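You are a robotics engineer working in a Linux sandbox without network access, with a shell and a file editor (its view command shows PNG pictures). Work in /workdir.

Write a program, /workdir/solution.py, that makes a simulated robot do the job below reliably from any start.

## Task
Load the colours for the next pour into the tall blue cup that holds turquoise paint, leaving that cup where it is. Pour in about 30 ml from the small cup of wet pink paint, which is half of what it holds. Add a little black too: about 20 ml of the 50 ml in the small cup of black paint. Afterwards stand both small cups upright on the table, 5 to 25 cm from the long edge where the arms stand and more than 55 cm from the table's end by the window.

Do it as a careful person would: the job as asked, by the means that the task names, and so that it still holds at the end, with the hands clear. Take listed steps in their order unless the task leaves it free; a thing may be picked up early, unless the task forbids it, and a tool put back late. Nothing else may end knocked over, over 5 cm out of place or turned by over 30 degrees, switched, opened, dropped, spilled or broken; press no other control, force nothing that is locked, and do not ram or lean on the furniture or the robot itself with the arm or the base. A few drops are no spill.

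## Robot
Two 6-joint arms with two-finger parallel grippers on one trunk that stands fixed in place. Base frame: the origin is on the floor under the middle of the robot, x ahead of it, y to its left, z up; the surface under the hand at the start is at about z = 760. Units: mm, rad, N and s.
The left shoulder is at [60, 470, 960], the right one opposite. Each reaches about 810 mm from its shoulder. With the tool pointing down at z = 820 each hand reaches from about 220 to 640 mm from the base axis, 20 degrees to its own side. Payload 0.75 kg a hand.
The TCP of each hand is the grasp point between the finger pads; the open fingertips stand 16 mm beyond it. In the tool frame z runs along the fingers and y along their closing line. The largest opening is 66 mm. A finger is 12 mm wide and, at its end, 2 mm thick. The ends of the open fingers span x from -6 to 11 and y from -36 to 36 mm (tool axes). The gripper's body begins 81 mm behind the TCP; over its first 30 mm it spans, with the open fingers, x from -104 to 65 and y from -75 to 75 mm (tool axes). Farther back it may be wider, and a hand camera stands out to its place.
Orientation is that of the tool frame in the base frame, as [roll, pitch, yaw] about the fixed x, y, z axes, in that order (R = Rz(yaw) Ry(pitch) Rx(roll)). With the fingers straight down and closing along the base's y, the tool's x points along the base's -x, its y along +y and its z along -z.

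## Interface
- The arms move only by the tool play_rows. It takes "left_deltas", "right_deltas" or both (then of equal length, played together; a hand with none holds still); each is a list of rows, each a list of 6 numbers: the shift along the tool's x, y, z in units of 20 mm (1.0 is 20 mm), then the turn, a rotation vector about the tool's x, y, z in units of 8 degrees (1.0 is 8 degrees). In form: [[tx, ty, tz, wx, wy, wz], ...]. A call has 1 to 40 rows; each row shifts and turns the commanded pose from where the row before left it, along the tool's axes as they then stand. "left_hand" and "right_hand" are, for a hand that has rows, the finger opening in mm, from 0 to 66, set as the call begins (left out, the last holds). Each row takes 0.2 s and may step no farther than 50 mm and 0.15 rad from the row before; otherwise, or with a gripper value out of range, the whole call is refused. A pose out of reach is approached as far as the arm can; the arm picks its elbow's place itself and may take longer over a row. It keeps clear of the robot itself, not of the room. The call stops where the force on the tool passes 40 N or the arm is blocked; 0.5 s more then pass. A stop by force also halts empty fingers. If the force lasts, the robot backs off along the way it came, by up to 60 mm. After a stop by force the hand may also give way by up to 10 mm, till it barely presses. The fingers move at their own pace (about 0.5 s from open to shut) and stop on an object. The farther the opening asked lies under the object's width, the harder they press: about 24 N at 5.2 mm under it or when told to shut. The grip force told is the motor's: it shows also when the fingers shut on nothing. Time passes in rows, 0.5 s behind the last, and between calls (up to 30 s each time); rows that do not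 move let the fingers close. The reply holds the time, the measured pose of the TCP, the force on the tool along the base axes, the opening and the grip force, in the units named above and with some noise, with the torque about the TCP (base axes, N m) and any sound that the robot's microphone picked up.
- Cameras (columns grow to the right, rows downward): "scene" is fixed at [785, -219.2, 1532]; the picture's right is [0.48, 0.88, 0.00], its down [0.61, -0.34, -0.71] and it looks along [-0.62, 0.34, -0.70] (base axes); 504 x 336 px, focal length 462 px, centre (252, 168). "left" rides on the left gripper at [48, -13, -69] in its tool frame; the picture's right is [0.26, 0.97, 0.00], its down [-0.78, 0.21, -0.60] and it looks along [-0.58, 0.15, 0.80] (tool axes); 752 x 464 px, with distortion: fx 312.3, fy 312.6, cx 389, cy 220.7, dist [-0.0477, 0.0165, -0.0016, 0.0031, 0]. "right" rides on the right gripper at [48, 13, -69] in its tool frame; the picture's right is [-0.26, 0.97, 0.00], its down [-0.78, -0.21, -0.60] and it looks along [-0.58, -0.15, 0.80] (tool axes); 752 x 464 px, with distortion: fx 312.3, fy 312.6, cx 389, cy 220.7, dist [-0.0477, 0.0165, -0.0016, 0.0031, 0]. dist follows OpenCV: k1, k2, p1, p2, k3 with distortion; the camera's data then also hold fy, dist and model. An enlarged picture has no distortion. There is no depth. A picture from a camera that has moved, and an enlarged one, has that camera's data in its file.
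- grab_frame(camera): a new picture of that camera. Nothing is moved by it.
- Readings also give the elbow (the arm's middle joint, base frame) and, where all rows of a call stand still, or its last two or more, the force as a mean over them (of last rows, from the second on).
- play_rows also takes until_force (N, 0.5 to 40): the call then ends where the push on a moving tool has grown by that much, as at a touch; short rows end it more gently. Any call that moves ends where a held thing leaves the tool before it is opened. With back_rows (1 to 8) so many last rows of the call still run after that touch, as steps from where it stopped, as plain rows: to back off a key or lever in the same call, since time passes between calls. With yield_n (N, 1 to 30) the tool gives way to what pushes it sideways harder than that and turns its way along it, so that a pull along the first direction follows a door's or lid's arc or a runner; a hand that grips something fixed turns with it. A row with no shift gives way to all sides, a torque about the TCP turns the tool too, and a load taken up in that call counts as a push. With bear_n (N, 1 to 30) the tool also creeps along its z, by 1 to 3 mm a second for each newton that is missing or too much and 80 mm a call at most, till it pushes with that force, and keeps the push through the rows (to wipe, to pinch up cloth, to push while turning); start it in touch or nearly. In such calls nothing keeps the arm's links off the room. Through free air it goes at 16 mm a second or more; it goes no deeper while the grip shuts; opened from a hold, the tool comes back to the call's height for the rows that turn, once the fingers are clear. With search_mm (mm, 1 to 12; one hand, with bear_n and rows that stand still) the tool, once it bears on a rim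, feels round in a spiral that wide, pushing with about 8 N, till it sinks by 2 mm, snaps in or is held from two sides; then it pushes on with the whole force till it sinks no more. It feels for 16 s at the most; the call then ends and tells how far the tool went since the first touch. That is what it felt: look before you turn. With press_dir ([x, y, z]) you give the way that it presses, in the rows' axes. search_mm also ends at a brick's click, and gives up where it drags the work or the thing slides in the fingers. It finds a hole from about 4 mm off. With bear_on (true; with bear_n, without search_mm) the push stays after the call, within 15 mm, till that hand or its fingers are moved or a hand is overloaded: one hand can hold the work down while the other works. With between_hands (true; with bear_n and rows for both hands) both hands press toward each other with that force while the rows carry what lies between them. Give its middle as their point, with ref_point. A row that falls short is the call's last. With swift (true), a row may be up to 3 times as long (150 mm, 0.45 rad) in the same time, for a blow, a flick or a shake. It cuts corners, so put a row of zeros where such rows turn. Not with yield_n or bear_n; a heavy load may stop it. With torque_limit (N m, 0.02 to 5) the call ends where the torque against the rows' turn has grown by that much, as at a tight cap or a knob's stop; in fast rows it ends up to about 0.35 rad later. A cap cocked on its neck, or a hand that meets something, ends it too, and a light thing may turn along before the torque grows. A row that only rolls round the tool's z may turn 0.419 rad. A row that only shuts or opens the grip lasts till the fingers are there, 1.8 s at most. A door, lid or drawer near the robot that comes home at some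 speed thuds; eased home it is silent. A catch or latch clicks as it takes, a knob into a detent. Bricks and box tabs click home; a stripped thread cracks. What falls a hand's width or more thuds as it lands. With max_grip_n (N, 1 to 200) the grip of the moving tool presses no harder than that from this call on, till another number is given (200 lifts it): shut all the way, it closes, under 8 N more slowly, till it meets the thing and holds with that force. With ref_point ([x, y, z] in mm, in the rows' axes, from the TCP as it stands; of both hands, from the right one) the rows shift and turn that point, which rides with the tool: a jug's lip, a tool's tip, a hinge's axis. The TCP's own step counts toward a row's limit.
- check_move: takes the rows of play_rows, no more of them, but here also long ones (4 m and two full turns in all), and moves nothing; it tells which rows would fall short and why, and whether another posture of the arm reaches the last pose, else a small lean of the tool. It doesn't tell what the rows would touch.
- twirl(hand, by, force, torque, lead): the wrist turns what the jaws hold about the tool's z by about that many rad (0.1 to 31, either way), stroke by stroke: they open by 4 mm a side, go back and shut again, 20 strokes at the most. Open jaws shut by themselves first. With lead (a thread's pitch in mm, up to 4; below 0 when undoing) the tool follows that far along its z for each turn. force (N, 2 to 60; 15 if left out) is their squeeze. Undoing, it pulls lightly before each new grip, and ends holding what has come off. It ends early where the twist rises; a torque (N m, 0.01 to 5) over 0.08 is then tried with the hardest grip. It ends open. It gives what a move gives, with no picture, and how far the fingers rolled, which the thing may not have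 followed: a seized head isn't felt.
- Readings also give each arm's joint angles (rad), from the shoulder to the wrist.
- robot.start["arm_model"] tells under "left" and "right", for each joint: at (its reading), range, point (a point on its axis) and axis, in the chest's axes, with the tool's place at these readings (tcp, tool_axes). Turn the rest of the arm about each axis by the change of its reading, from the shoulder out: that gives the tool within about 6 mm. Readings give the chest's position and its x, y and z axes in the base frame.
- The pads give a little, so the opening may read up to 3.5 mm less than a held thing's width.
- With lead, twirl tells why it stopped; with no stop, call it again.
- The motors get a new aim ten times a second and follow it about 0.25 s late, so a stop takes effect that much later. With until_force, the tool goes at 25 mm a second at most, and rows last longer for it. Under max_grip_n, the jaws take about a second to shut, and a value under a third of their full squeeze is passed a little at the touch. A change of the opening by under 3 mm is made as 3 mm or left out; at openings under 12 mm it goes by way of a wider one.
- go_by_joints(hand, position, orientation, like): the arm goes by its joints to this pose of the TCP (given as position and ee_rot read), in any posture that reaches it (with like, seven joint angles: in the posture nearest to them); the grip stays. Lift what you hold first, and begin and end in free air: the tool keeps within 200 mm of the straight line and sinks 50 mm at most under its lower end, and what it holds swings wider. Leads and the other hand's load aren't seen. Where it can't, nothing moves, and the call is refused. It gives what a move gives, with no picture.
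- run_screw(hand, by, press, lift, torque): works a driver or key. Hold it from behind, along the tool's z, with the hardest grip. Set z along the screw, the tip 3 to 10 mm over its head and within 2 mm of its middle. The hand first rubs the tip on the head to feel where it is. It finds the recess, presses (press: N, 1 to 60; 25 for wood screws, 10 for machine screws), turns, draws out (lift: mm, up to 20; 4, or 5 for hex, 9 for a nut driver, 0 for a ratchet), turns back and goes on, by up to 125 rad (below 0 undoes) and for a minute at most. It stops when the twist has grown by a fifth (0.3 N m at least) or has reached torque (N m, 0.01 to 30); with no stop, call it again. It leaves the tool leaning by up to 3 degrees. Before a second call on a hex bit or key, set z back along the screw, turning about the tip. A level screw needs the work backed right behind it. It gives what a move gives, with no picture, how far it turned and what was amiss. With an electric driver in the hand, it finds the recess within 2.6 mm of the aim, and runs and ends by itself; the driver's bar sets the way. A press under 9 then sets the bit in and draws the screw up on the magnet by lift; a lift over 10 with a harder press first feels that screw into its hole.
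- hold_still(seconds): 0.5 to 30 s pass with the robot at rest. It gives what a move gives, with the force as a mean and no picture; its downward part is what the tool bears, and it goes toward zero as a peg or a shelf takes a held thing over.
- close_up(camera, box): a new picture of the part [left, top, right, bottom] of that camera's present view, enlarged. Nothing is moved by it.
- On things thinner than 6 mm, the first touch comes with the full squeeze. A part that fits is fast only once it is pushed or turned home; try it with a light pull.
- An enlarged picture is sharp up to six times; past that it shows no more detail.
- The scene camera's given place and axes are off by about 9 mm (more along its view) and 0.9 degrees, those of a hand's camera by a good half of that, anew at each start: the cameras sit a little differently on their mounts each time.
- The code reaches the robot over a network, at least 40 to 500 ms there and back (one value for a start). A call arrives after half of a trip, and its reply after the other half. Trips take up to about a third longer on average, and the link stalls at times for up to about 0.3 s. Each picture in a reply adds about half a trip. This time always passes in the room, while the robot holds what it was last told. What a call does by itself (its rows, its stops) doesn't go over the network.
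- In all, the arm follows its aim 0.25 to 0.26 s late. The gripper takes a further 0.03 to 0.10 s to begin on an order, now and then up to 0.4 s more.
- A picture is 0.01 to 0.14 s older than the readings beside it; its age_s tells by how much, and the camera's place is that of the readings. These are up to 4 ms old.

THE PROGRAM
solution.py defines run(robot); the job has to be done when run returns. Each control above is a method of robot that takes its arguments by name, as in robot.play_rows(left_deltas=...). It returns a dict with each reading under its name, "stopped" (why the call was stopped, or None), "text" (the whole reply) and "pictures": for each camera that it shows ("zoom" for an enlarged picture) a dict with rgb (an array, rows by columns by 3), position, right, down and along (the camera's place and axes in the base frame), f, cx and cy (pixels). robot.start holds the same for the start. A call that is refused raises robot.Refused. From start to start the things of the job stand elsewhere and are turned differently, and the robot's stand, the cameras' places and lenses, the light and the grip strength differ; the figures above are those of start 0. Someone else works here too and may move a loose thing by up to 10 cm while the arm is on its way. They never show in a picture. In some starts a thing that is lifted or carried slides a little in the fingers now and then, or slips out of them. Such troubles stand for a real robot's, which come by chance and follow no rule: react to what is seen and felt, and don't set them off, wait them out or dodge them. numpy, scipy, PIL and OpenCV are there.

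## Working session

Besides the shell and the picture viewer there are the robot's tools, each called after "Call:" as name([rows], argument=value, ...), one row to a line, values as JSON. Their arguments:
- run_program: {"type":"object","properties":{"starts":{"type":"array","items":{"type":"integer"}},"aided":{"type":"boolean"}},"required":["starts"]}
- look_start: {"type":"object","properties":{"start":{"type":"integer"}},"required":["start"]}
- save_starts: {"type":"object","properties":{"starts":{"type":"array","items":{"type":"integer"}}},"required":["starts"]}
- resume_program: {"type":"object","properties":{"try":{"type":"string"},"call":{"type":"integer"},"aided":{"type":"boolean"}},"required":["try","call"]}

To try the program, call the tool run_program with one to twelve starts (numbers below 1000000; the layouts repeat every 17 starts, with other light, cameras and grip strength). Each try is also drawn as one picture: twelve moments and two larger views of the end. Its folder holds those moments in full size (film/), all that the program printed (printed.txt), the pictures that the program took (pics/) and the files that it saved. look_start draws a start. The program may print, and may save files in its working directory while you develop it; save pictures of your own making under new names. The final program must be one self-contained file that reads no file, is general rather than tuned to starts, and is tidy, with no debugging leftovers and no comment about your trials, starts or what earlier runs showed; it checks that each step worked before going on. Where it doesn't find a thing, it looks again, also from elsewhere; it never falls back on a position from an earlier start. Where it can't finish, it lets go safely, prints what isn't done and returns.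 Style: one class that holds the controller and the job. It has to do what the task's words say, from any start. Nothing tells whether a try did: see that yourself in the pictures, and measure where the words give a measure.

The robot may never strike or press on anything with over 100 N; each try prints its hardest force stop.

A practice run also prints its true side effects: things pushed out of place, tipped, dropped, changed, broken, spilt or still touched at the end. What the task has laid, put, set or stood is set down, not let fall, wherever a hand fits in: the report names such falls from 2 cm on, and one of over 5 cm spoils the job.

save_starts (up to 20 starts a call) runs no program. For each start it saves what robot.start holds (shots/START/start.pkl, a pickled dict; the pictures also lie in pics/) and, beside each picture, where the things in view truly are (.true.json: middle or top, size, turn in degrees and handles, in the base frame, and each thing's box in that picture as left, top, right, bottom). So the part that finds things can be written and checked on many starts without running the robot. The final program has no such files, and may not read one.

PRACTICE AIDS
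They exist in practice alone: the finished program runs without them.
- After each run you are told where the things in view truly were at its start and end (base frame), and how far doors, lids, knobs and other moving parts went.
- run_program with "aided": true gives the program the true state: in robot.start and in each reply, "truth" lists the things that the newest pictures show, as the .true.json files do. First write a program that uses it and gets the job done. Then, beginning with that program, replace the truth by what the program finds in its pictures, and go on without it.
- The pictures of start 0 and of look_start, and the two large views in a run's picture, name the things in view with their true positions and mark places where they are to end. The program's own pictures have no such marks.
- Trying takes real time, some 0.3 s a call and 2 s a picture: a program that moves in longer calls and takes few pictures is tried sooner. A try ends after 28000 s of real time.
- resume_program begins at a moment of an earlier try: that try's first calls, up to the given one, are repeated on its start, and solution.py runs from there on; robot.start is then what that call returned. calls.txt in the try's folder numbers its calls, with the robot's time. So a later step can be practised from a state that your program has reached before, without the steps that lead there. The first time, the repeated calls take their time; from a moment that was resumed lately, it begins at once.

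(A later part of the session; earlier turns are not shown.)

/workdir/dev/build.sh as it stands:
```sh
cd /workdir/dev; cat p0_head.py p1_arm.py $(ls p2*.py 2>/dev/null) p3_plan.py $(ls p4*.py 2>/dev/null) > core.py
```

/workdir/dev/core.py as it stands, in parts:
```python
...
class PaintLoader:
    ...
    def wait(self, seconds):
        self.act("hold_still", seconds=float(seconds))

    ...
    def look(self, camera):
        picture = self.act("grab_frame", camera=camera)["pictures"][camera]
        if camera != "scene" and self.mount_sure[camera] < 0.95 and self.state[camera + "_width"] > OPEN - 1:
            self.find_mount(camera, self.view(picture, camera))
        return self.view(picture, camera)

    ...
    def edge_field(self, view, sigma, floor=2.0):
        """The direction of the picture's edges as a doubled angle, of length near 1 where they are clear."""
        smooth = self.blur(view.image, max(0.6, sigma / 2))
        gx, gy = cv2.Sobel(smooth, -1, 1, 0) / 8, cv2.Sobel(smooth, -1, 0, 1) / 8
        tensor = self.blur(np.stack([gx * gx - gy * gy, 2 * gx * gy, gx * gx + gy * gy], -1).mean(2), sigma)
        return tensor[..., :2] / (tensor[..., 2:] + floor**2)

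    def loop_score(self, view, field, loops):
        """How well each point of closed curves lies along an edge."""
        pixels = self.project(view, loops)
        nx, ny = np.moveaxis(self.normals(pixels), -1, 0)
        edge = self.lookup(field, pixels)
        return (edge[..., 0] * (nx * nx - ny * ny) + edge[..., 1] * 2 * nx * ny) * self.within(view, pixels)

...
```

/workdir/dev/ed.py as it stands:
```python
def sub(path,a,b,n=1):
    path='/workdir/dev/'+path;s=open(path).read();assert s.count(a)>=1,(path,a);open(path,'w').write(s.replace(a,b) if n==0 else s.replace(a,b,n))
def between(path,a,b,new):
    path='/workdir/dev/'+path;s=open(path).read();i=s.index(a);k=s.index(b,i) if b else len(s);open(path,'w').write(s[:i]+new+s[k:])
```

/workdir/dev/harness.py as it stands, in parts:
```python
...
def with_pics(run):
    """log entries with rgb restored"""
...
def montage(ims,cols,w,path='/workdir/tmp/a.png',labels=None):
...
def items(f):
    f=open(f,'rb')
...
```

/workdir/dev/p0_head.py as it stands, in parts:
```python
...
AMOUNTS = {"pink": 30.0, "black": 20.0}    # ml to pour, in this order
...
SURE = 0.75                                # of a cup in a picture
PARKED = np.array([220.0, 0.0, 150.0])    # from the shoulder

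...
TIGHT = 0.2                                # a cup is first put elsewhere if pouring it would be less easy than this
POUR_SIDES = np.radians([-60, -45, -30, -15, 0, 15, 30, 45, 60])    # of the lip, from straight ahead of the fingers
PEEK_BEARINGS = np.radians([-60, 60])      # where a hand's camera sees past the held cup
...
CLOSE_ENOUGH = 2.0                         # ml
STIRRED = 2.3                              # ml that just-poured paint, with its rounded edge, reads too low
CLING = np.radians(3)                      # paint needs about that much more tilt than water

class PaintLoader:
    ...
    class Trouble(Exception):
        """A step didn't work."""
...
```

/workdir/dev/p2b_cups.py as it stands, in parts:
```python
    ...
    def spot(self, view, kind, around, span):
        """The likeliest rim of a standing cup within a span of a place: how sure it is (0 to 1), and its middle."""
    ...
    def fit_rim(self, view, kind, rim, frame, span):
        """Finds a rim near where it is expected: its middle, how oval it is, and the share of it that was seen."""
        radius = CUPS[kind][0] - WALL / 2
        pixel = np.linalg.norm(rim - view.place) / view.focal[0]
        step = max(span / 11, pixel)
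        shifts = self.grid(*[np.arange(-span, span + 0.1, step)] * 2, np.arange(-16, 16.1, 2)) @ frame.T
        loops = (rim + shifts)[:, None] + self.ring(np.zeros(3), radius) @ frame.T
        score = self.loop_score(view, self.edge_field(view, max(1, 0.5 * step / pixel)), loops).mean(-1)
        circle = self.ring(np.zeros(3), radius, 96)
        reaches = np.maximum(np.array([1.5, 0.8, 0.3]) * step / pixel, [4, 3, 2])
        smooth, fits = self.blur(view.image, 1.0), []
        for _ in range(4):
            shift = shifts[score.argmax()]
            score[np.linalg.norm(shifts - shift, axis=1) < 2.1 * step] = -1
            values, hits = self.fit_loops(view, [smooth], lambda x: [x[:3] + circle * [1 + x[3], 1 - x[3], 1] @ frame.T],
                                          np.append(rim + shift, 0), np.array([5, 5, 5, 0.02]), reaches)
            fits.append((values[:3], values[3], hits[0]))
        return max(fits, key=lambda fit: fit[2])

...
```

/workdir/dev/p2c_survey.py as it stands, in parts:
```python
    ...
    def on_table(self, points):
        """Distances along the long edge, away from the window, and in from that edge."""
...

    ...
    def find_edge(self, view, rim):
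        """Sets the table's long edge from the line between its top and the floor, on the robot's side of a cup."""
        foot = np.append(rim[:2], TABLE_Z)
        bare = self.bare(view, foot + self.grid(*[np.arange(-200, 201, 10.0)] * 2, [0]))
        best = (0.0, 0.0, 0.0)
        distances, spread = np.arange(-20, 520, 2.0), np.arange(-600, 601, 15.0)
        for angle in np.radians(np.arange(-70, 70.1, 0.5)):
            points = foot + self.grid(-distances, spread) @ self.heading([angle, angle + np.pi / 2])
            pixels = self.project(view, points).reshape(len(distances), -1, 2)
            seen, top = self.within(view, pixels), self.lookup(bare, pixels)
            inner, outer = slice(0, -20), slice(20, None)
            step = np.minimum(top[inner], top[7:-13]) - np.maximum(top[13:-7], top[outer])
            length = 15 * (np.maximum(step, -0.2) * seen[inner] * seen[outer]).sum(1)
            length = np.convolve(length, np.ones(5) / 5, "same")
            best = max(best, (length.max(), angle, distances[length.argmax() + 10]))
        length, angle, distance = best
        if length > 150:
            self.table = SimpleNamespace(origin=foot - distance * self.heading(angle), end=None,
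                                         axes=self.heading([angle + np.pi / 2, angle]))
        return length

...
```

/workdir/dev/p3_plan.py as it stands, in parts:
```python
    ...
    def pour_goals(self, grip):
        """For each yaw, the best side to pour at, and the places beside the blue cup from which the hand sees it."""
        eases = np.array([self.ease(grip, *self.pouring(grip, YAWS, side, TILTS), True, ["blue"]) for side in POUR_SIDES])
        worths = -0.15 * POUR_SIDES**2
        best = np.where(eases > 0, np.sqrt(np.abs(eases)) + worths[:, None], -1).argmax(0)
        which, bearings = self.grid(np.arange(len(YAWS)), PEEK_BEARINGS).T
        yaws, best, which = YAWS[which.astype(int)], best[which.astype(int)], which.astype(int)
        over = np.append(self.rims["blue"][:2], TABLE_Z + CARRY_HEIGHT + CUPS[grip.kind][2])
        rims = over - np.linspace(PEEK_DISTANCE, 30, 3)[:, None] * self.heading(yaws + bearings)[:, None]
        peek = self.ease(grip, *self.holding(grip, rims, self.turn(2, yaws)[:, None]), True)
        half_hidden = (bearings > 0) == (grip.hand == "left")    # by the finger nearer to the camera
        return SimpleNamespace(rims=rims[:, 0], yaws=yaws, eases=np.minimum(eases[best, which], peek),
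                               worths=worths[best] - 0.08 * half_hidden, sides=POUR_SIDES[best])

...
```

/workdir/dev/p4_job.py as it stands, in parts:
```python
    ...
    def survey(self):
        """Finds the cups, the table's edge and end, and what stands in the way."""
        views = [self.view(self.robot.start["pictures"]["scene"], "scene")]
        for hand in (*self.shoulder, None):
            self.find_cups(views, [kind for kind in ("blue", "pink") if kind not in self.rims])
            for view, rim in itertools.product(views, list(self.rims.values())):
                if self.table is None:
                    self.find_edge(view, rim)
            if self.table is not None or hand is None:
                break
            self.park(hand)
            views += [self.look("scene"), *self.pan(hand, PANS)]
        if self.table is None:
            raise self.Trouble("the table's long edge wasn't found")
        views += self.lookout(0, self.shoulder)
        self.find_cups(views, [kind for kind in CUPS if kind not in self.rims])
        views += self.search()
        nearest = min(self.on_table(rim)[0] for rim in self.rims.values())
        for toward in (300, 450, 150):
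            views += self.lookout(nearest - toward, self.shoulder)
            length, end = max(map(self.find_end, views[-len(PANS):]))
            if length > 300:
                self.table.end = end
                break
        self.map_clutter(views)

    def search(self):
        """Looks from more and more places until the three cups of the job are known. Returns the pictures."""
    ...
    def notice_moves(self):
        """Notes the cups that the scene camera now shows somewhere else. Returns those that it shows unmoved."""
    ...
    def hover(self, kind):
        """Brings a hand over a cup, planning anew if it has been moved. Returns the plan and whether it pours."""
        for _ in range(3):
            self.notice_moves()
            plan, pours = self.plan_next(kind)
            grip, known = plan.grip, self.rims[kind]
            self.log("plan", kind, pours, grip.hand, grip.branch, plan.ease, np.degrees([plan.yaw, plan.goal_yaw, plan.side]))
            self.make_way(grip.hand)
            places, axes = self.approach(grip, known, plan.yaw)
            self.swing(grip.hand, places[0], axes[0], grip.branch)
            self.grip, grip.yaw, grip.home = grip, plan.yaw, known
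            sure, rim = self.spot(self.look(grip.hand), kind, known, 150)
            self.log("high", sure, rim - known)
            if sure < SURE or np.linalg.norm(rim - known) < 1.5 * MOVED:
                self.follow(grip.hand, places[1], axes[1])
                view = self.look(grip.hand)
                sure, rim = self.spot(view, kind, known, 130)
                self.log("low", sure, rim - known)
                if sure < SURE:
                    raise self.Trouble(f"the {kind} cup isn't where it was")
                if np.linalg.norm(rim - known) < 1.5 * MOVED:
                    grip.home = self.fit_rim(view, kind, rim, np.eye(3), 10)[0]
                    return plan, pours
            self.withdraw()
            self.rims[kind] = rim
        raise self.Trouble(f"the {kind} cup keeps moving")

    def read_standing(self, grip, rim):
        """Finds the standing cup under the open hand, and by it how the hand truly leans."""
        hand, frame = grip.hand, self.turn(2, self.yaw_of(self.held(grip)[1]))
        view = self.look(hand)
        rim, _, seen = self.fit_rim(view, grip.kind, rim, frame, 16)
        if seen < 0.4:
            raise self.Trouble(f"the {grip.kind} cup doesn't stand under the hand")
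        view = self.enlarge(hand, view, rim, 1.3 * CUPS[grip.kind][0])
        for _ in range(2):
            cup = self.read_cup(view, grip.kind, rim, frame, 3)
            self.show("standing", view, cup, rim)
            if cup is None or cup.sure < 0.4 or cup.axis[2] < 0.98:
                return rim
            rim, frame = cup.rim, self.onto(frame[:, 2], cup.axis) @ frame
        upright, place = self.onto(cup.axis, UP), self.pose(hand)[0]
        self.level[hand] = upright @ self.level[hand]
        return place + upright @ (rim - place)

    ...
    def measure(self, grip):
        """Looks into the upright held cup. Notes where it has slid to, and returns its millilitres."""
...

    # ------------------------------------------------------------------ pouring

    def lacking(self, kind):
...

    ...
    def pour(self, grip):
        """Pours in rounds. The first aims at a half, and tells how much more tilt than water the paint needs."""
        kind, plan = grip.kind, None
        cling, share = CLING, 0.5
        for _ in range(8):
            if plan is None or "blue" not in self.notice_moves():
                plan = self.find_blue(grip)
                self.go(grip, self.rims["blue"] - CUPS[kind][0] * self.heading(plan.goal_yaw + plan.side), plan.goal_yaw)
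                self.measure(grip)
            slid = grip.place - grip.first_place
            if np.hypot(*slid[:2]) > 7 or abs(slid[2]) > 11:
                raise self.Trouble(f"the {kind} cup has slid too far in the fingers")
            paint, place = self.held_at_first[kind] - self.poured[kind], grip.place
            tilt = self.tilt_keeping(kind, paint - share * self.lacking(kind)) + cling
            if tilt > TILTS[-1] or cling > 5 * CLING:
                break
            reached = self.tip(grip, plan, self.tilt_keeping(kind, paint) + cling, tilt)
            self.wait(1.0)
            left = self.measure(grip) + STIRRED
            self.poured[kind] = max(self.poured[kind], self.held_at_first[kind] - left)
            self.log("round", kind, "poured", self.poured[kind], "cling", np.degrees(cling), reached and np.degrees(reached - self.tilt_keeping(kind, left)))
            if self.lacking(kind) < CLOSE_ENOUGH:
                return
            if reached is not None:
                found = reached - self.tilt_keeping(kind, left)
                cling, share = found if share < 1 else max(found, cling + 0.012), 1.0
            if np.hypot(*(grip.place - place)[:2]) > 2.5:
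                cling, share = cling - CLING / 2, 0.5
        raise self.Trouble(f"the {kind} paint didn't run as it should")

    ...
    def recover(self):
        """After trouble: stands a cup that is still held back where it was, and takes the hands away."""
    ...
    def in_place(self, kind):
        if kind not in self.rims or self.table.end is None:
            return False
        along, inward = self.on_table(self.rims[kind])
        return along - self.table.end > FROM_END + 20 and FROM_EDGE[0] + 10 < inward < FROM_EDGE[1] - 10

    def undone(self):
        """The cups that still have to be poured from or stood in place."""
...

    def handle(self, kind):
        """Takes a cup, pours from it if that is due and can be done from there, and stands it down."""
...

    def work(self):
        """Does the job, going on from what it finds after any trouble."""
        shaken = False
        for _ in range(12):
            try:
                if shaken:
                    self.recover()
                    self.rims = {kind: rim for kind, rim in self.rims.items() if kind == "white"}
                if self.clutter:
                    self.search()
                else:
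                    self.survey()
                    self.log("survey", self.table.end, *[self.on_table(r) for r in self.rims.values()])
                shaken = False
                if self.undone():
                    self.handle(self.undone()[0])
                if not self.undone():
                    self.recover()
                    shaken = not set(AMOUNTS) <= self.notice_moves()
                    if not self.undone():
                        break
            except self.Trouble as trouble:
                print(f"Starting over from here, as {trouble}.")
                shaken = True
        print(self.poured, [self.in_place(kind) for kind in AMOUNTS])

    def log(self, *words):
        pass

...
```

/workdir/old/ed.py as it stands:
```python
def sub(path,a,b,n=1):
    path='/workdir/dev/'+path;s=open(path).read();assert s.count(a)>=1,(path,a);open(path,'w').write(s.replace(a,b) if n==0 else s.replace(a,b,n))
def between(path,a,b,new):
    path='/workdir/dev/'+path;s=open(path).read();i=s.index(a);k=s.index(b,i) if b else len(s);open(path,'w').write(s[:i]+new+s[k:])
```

View /workdir/tmp/a.png

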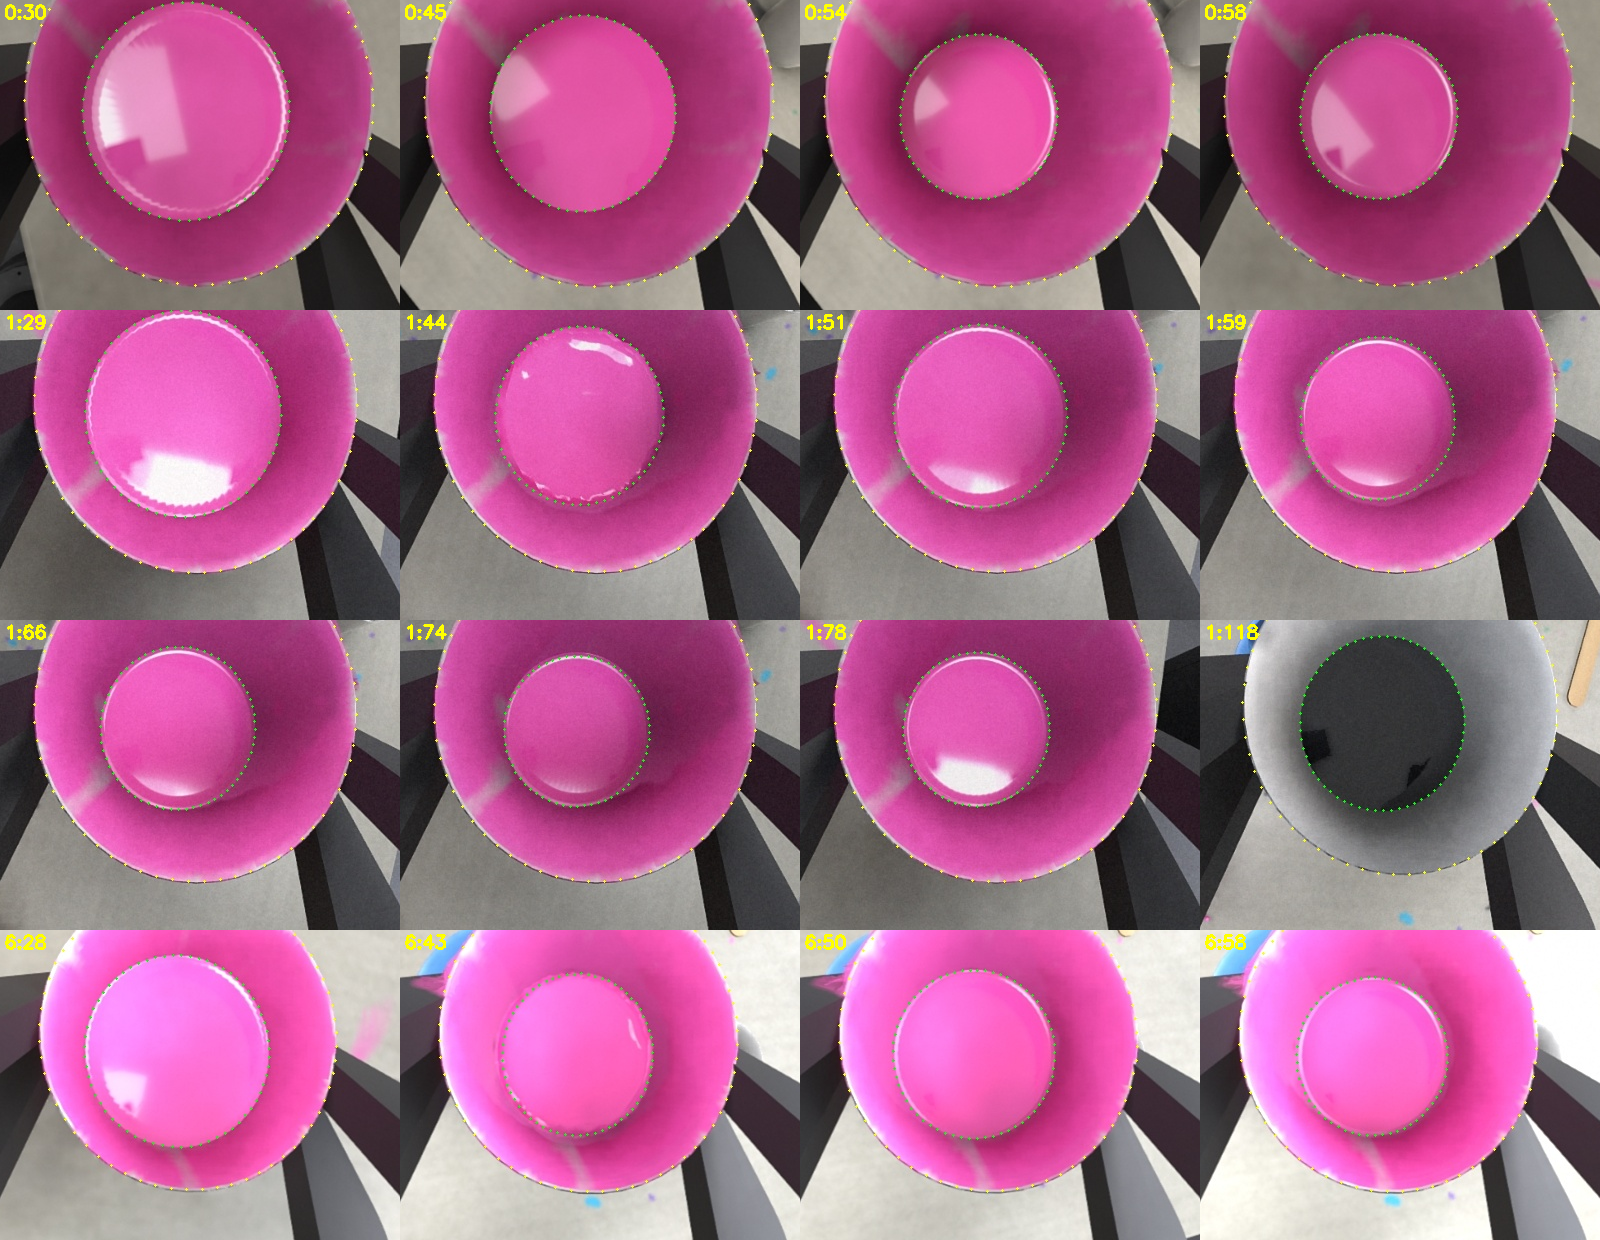

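```bash
cd /workdir; cat > tmp/r1.py <<'E'
import sys;sys.path.insert(0,'dev')
from harness import *
L=with_pics('014_start0')
for n,name,kw,d in L:
    if 66<=n<=76: print(n,name,[ (c,p['file'][-20:]) for c,p in d.get('pictures',{}).items()])
ims=[cv2.imread(d['pictures'][c]['file']) for n,name,kw,d in L if n in(70,72,74,75) for c in d.get('pictures',{})]
ims.append(cv2.imread('runs/014_start0/fit075.jpg'))
montage(ims,3,600)
E
python tmp/r1.py; cat dev/exp.py | head -60; cat tmp/v2.py
```

```text
66 play_rows []
67 play_rows []
68 grab_frame [('scene', '0/pics/083_scene.png')]
69 go_by_joints []
70 grab_frame [('left', 't0/pics/085_left.png')]
71 play_rows []
72 grab_frame [('left', 't0/pics/088_left.png')]
73 play_rows []
74 grab_frame [('left', 't0/pics/090_left.png')]
75 close_up [('zoom', 't0/pics/091_zoom.png')]
76 play_rows []
import pickle,numpy as np
from kin import *
np.set_printoptions(precision=1,suppress=True,linewidth=200)
class Log:
    def __init__(s,robot):
        s.r=robot;s.start=robot.start;s.Refused=robot.Refused;s.n=0;s.f=open('log.pkl','wb');s.put('start',{},robot.start)
    def put(s,name,kw,r):
        d={k:v for k,v in r.items() if k!='pictures'};d['pictures']={c:{k:v for k,v in p.items() if k!='rgb'} for c,p in r.get('pictures',{}).items()}
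        pickle.dump((s.n,name,kw,d),s.f);s.f.flush()
    def __getattr__(s,name):
        def call(**kw):
            s.n+=1;r=getattr(s.r,name)(**kw);s.put(name,kw,r);return r
        return call
def load(path):
    f=open(path+'/log.pkl','rb');o=[]
    while True:
        try:o.append(pickle.load(f))
        except EOFError:return o
class Exp:
    def __init__(s,robot):
        s.robot=Log(robot);s.st=dict(robot.start);s.cmd={h:s.pose(h) for h in SH};s.T={}
        s.note(robot.start)
    def note(s,r):
        s.st.update(r)
        for t in r.get('truth',[]): s.T[t['name']]={k:t.get(k) for k in t if k not in ('name','size','box','foot_top_z')}
        if r.get('stopped'): print('STOP',r['stopped'])
        if 'out of reach' in r['text']: raise SystemExit([l for l in r['text'].split('\n') if 'out of reach' in l])
        return r
    def pose(s,h): return np.array(s.st[h+'_position']),Rot.from_euler('xyz',s.st[h+'_ee_rot']).as_matrix()
    def joints(s,h,P,R,br):
        q,_=ik(h,P,R,br)
        s.note(s.robot.go_by_joints(hand=h,position=list(map(float,P)),orientation=list(map(float,Rot.from_matrix(R).as_euler('xyz'))),like=like(h,q)))
        s.cmd[h]=(P,R);s.rep(h,P,R)
    def rep(s,h,P,R):
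        p,r=s.pose(h);print(s.robot.n,s.st['clock'],'err',p-P,np.degrees(Rot.from_matrix(r@R.T).as_rotvec()),'F',s.st[h+'_ft_force'],s.st[h+'_width'],s.st[h+'_gripper_force'])
    def go(s,h,poses,mm=20,deg=5,still=0,**kw):
        rows=[];p,r=s.cmd[h]
        for P,R in poses:
            w=Rot.from_matrix(r.T@R).as_rotvec();n=max(1,int(np.ceil(max(np.linalg.norm(P-p)/mm,np.degrees(np.linalg.norm(w))/deg))))
            d=(P-p)/n
            for k in range(n):
                rows.append([float(v) for v in (*(r.T@d/20),*(np.degrees(w/n)/8))]);r=r@Rot.from_rotvec(w/n).as_matrix()
            p,r=P,R
        rows+=[[0.]*6]*still
        for k in range(0,len(rows),40): s.note(s.robot.play_rows(**{h+'_deltas':rows[k:k+40]},**kw))
        s.cmd[h]=(p,r);s.rep(h,p,r)
    def shot(s,c): return s.note(s.robot.grab_frame(camera=c))['pictures'][c]
    def zoom(s,c,box): return s.note(s.robot.close_up(camera=c,box=[int(v) for v in box]))['pictures']['zoom']
    def scene_zoom(s,P,mm):
        c=s.robot.start['pictures']['scene'];d=P-c['position'];z=d@c['along'];u=c['cx']+c['f']*d@c['right']/z;v=c['cy']+c['f']*d@c['down']/z;k=mm*c['f']/z
        return s.zoom('scene',[max(0,u-1.5*k),max(0,v-k),min(504,u+1.5*k),min(336,v+k)])
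import sys;sys.path.insert(0,'/workdir/dev')
from harness import *
import core
from multiprocessing import Pool
cv2.setNumThreads(1)
j=PaintLoader(SimpleNamespace(start=pickle.load(open('/workdir/shots/0/start.pkl','rb'))))
def one(a):
    run,c=a;n,v,kind,rim,fr,span,standing,tr=c;v.image=v.image.astype(np.float32);o=f'{run[-12:]} {n} {kind} {"S" if standing else "H"} tilt {tr and tr[1]} '
    for sh in (0,.5,1) if kind=='pink' else (1,):
        core.SHADE=sh;r=j.read_cup(v,kind,rim,fr,span,standing)
        if r is None: o+='| none';continue
        x=j.debug[3];o+='| %.1f s%.2f h%.2f '%(r.paint,r.sure,j.debug[2][1])
    if r: o+='lean %s ov %s'%(fmt(np.degrees(x[3:5]@fr[:2,:2])),fmt(x[6:]))
    return o
A=[(run,c) for a in sys.argv[1:] for run in sorted(glob.glob(f'/workdir/runs/{a}')) for c in items(run+'/cups.pkl')]
with Pool(2) as p:
    for o in p.imap(one,A): print(o)
```

View /workdir/tmp/a.png

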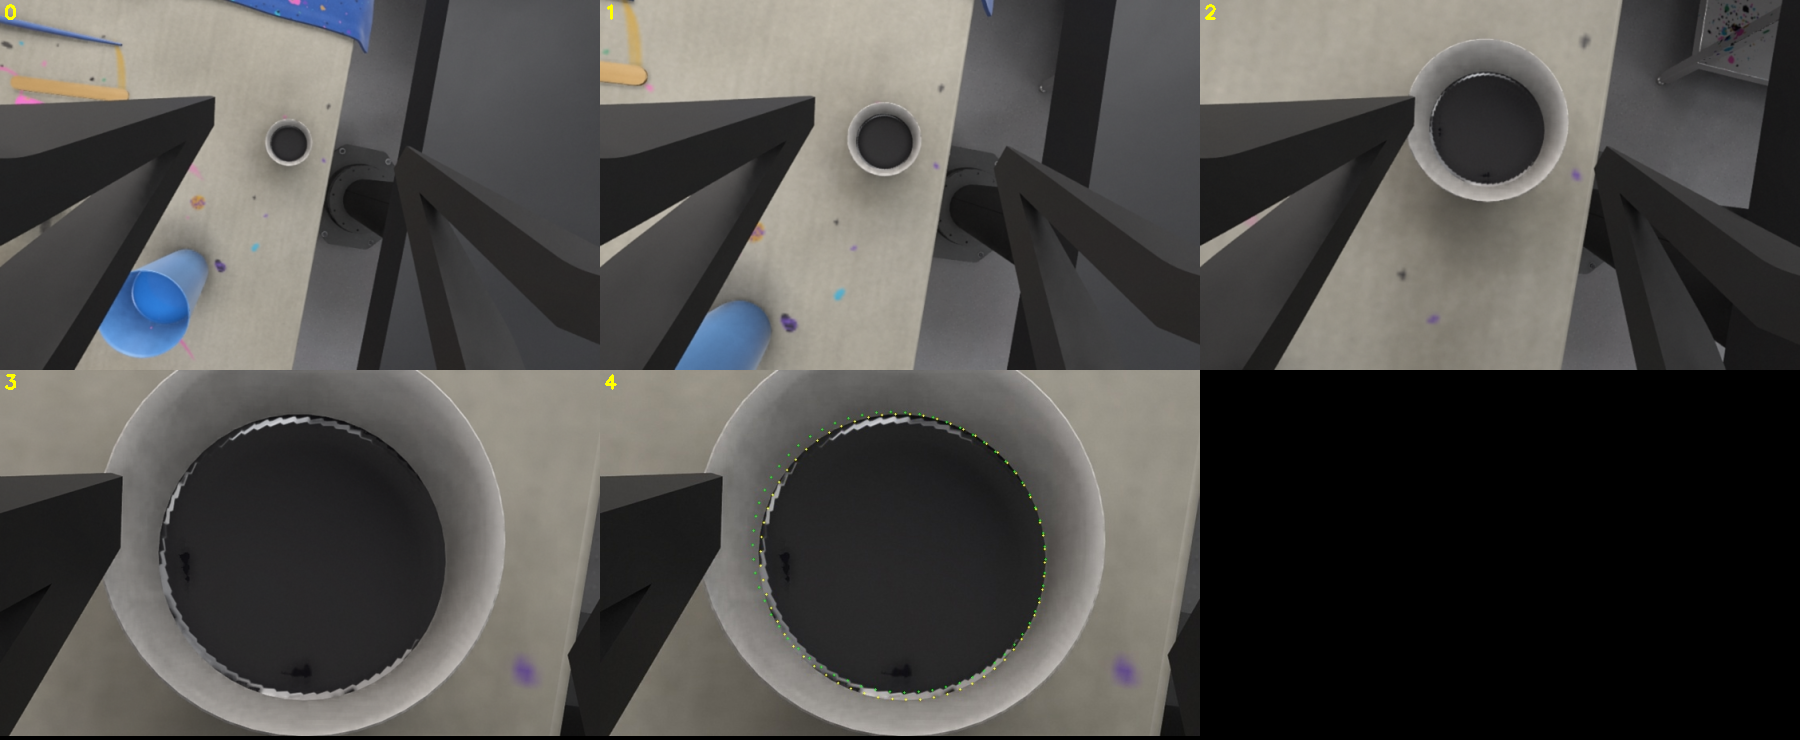

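```bash
cd /workdir/dev; python - <<'E'
from ed import sub,between
# rim fit prefers the outer ring
sub('p2b_cups.py','''        """Finds a rim near where it is expected: its middle, how oval it is, and the share of it that was seen."""
''','''        """Finds a rim near where it is expected: its middle, how oval it is, and the share of it that was seen.

        The paint's edge looks like a rim that is farther away, so the nearer of two rings is preferred.
        """
''')
sub('p2b_cups.py','''        score = self.loop_score(view, self.edge_field(view, max(1, 0.5 * step / pixel)), loops).mean(-1)
''','''        score = self.loop_score(view, self.edge_field(view, max(1, 0.5 * step / pixel)), loops).mean(-1)
        score += NEARER * shifts @ frame[:, 2]
''')
sub('p2b_cups.py','''        return max(fits, key=lambda fit: fit[2])''','''        return max(fits, key=lambda fit: fit[2] + NEARER * fit[0] @ frame[:, 2])''')
sub('p0_head.py','''PARKED = ''','''NEARER = 0.007                             # what each mm nearer to the camera adds to a rim's score
PARKED = ''')
sub('p0_head.py','''STIRRED = 2.3                              # ml that just-poured paint, with its rounded edge, reads too low
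''','')
sub('p4_job.py','''                view = self.look(grip.hand)
                sure, rim = self.spot(view, kind, known, 130)''','''                sure, rim = self.spot(self.look(grip.hand), kind, known, 130)''')
sub('p4_job.py','''                    grip.home = self.fit_rim(view, kind, rim, np.eye(3), 10)[0]
''','''                    grip.home = rim
''')
sub('p4_job.py','''            if cup is None or cup.sure < 0.4 or cup.axis[2] < 0.98:
                return rim
''','''            if cup is None or cup.sure < 0.45 or cup.axis[2] < 0.98:
                raise self.Trouble(f"the {grip.kind} cup isn't seen standing upright")
''')
sub('p4_job.py','''    # ------------------------------------------------------------------ pouring
''','''    def measure_at_rest(self, grip):
        """The millilitres in the held cup, once the paint has come to rest."""
        readings = []
        for seconds in (4, 3, 3, 3):
            self.wait(seconds)
            readings.append(self.measure(grip))
            if len(readings) > 1 and abs(readings[-1] - readings[-2]) < 1:
                return np.mean(readings[-2:])
        return np.median(readings[1:])

    # ------------------------------------------------------------------ pouring
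''')
sub('p4_job.py','''            self.wait(1.0)
            left = self.measure(grip) + STIRRED
''','''            left = self.measure_at_rest(grip)
''')
# the table's end: a safe bound until it has been seen
sub('p2c_survey.py','end=None,','end=0.0,')
sub('p4_job.py','''        for toward in (300, 450, 150):''','''        self.table.end = nearest    # it is at least that far
        for toward in (300, 450, 150):''')
sub('p4_job.py','''        if kind not in self.rims or self.table.end is None:''','''        if kind not in self.rims or not self.clutter:''')
between('p4_job.py','    def work(self):','    def log(self','''    def advance(self, afresh):
        """Handles the next cup, if one is left. Returns whether the job is then seen to be done."""
        if afresh:
            self.recover()
            self.rims = {kind: rim for kind, rim in self.rims.items() if kind == "white"}
        if self.clutter:
            self.search()
        else:
            self.survey()
            self.log("survey", self.table.end, *[self.on_table(r) for r in self.rims.values()])
        if self.undone():
            self.handle(self.undone()[0])
        if self.undone():
            return False
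        self.recover()
        if not afresh and not set(AMOUNTS) <= self.notice_moves():
            return self.advance(afresh=True)
        return not self.undone()

    def work(self):
        """Does the job, going on from what it finds after any trouble, until the same trouble keeps coming."""
        troubles, afresh = [], False
        for _ in range(ATTEMPTS):
            try:
                if self.advance(afresh):
                    break
                afresh = False
            except self.Trouble as trouble:
                print(f"Trouble: {trouble}.")
                troubles.append(str(trouble))
                afresh = True
                if troubles.count(troubles[-1]) == 3:
                    break
        self.let_go()
        self.report()

    def let_go(self):
        for _ in range(3):
            try:
                return self.recover()
            except self.Trouble as trouble:
                print(f"Trouble in letting go: {trouble}.")
        print("Not done: the hands aren't clear.")

    def report(self):
        for kind, amount in AMOUNTS.items():
            print(f"Poured {self.poured[kind]:.0f} ml of {kind} paint.")
            if abs(self.lacking(kind)) > 0.2 * amount:
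                print(f"Not done: it should be about {amount:.0f} ml.")
            if not self.in_place(kind):
                print(f"Not done: the {kind} cup isn't seen standing where it is wanted.")

''')
sub('p0_head.py','''CLING = ''','''ATTEMPTS = 12
CLING = ''')
E
sh build.sh; cat ../tmp/pl.py
```

```text
import sys,time;sys.path.insert(0,'/workdir/dev')
from harness import *
import core
from multiprocessing import Pool
for a in sys.argv[1:]: exec('core.'+a)
def make(run):
    j=PaintLoader(SimpleNamespace(start=load(run)[0][3]));j.table,j.rims,j.clutter,T=pickle.load(open(run+'/survey2.pkl','rb'));return j
def say(p): return 'NONE' if p is None else f'{p.merit:.2f} e{p.ease:.2f} {p.grip.hand[0]} sl {np.degrees(np.arcsin(p.grip.axes[0,0])):.0f} br {p.grip.branch} {np.degrees([p.yaw,p.goal_yaw,p.side]).round()}'
def one(run):
    j=make(run);o=run[-2:]+' '
    for k in ('pink','black'):
        t=time.time();p=j.plan_pick(k,j.rims[k],j.pour_goals);o+=f'| {k} {say(p)} {time.time()-t:.1f}s '
        if p is None or p.ease<.3:
            t=time.time();H=j.handier_places(k);q=j.plan_pick(k,j.rims[k],lambda g:j.stand_goals(g,*H)) if len(H[0]) else None
            o+=f'RELAY n={len(H[0])} best {H[1].max(initial=0):.2f} {say(q)} {q and j.on_table(q.goal).round()} {time.time()-t:.1f}s'
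    return o
if __name__=='__main__':
  with Pool(2) as p:
    for o in p.imap(one,sorted(glob.glob('/workdir/runs/01[23]_*'))): print(o)
```

```bash
cd /workdir; python tmp/pl.py; echo; python tmp/pl.py "POUR_SIDES=np.radians([-45,-30,-15,0,15,30,45])"
```

```text
17 | pink 1.19 e1.01 l sl 52 br 1 [65. 45.  0.] 0.2s | black 1.02 e0.85 l sl 52 br 1 [-90. -90. -15.] 0.3s 
18 | pink 1.08 e1.00 l sl 52 br 1 [40.  5. 45.] 0.2s | black 0.84 e0.62 l sl 52 br 1 [-40.  15.  30.] 0.2s 
19 | pink 1.15 e0.92 r sl 52 br 1 [45. 45.  0.] 0.3s | black 1.21 e1.01 r sl 52 br 1 [-55. -55.   0.] 0.3s 
20 | pink 1.12 e1.01 l sl 52 br 1 [-80. -80. -15.] 0.3s | black 1.06 e0.93 l sl 52 br 1 [-95. -90. -15.] 0.3s 
21 | pink 1.21 e1.01 l sl 52 br 1 [-85. -85.   0.] 0.4s | black 1.08 e0.81 l sl 52 br 1 [-90. -85.   0.] 0.5s 
22 | pink 1.12 e0.95 l sl 52 br 1 [20. 20. 30.] 0.1s | black 0.79 e0.68 l sl 52 br 1 [-95. -70. -45.] 0.3s 
23 | pink 0.49 e0.36 l sl 46 br 1 [  0. -20.  60.] 0.1s | black 1.05 e1.01 r sl 46 br 1 [ -5.   0. -45.] 0.1s 
24 | pink 1.17 e1.01 l sl 52 br 1 [20. 20. 30.] 0.2s | black 1.08 e1.01 l sl 52 br 1 [-100. -100.  -30.] 0.2s 
25 | pink 1.09 e1.01 l sl 52 br 1 [35. 10. 45.] 0.1s | black 0.98 e0.80 l sl 52 br 1 [-30.  15.  30.] 0.2s 
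26 | pink 0.68 e0.47 l sl 52 br 1 [-55. -85. -30.] 0.2s | black 1.02 e0.91 l sl 52 br 1 [-95. -95. -30.] 0.2s 
27 | pink 1.17 e1.00 l sl 52 br 1 [-90. -90. -30.] 0.1s | black 0.86 e0.77 r sl 46 br 1 [-35.  10. -45.] 0.2s 
28 | pink 1.16 e0.96 l sl 52 br 1 [-65. -85.   0.] 0.4s | black 0.91 e0.71 l sl 58 br 1 [-135. -155.    0.] 0.5s 
29 | pink 1.10 e1.01 l sl 46 br 1 [-85. -85. -30.] 0.1s | black 1.06 e0.95 r sl 52 br 1 [110. 110.  30.] 0.3s 
30 | pink 1.11 e1.01 l sl 52 br 1 [ 5.  5. 45.] 0.1s | black 0.87 e0.66 l sl 52 br 1 [-40.  15.  30.] 0.2s 
31 | pink 1.00 e0.96 r sl 52 br 1 [90. 90. 45.] 0.2s | black 1.11 e1.01 r sl 52 br 1 [-10.  -5. -45.] 0.1s 
32 | pink 0.78 e0.51 l sl 58 br 1 [55. 35. 15.] 0.3s | black 0.69 e0.59 r sl 46 br 1 [  5.  20. -60.] 0.1s 
33 | pink 1.20 e1.01 l sl 52 br 1 [35. 35. 15.] 0.2s | black 1.03 e0.84 l sl 52 br 1 [-95. -75. -30.] 0.2s 

17 | pink 1.19 e1.01 l sl 52 br 1 [65. 45.  0.] 0.2s | black 1.02 e0.85 l sl 52 br 1 [-90. -90. -15.] 0.2s 
18 | pink 1.08 e1.00 l sl 52 br 1 [40.  5. 45.] 0.2s | black 0.84 e0.62 l sl 52 br 1 [-40.  15.  30.] 0.2s 
19 | pink 1.15 e0.92 r sl 52 br 1 [45. 45.  0.] 0.3s | black 1.21 e1.01 r sl 52 br 1 [-55. -55.   0.] 0.3s 
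20 | pink 1.12 e1.01 l sl 52 br 1 [-80. -80. -15.] 0.2s | black 1.06 e0.93 l sl 52 br 1 [-95. -90. -15.] 0.3s 
21 | pink 1.21 e1.01 l sl 52 br 1 [-85. -85.   0.] 0.3s | black 1.08 e0.81 l sl 52 br 1 [-90. -85.   0.] 0.4s 
22 | pink 1.12 e0.95 l sl 52 br 1 [20. 20. 30.] 0.1s | black 0.79 e0.68 l sl 52 br 1 [-95. -70. -45.] 0.2s 
23 | pink NONE 0.1s RELAY n=5 best 1.03 2.21 e1.01 l sl 52 br 1 [-90. -90.   0.] [66. 75.] 1.7s| black 1.05 e1.01 r sl 46 br 1 [ -5.   0. -45.] 0.1s 
24 | pink 1.17 e1.01 l sl 52 br 1 [20. 20. 30.] 0.1s | black 1.08 e1.01 l sl 52 br 1 [-100. -100.  -30.] 0.2s 
25 | pink 1.09 e1.01 l sl 52 br 1 [35. 10. 45.] 0.1s | black 0.98 e0.80 l sl 52 br 1 [-30.  15.  30.] 0.1s 
26 | pink 0.68 e0.47 l sl 52 br 1 [-55. -85. -30.] 0.1s | black 1.02 e0.91 l sl 52 br 1 [-95. -95. -30.] 0.2s 
27 | pink 1.17 e1.00 l sl 52 br 1 [-90. -90. -30.] 0.1s | black 0.86 e0.77 r sl 46 br 1 [-35.  10. -45.] 0.2s 
28 | pink 1.16 e0.96 l sl 52 br 1 [-65. -85.   0.] 0.3s | black 0.91 e0.71 l sl 58 br 1 [-135. -155.    0.] 0.4s 
29 | pink 1.10 e1.01 l sl 46 br 1 [-85. -85. -30.] 0.1s | black 1.06 e0.95 r sl 52 br 1 [110. 110.  30.] 0.2s 
30 | pink 1.11 e1.01 l sl 52 br 1 [ 5.  5. 45.] 0.1s | black 0.87 e0.66 l sl 52 br 1 [-40.  15.  30.] 0.1s 
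31 | pink 1.00 e0.96 r sl 52 br 1 [90. 90. 45.] 0.1s | black 1.11 e1.01 r sl 52 br 1 [-10.  -5. -45.] 0.1s 
32 | pink 0.78 e0.51 l sl 58 br 1 [55. 35. 15.] 0.2s | black 0.34 e0.15 r sl 46 br 1 [  5.  15. -45.] 0.1s RELAY n=12 best 1.20 2.15 e1.03 r sl 52 br 1 [105. 105.   0.] [-150.  150.] 3.3s
33 | pink 1.20 e1.01 l sl 52 br 1 [35. 35. 15.] 0.1s | black 1.03 e0.84 l sl 52 br 1 [-95. -75. -30.] 0.2s 
```

```bash
cd /workdir/dev; python - <<'E'
from ed import sub,between
sub('p0_head.py','[-60, -45, -30, -15, 0, 15, 30, 45, 60])  ','[-45, -30, -15, 0, 15, 30, 45])  ')
sub('p3_plan.py','-0.15 * POUR_SIDES**2','-0.25 * POUR_SIDES**2')
E
sh build.sh; cat ../solution.py; cd ..; python -c "
import sys;sys.path.insert(0,'dev');import harness"
```

```text
import sys;sys.path.insert(0,'/workdir/dev')
import harness,core
def run(robot):
    core.FIXED=False
    harness.Dev(robot).work()
```

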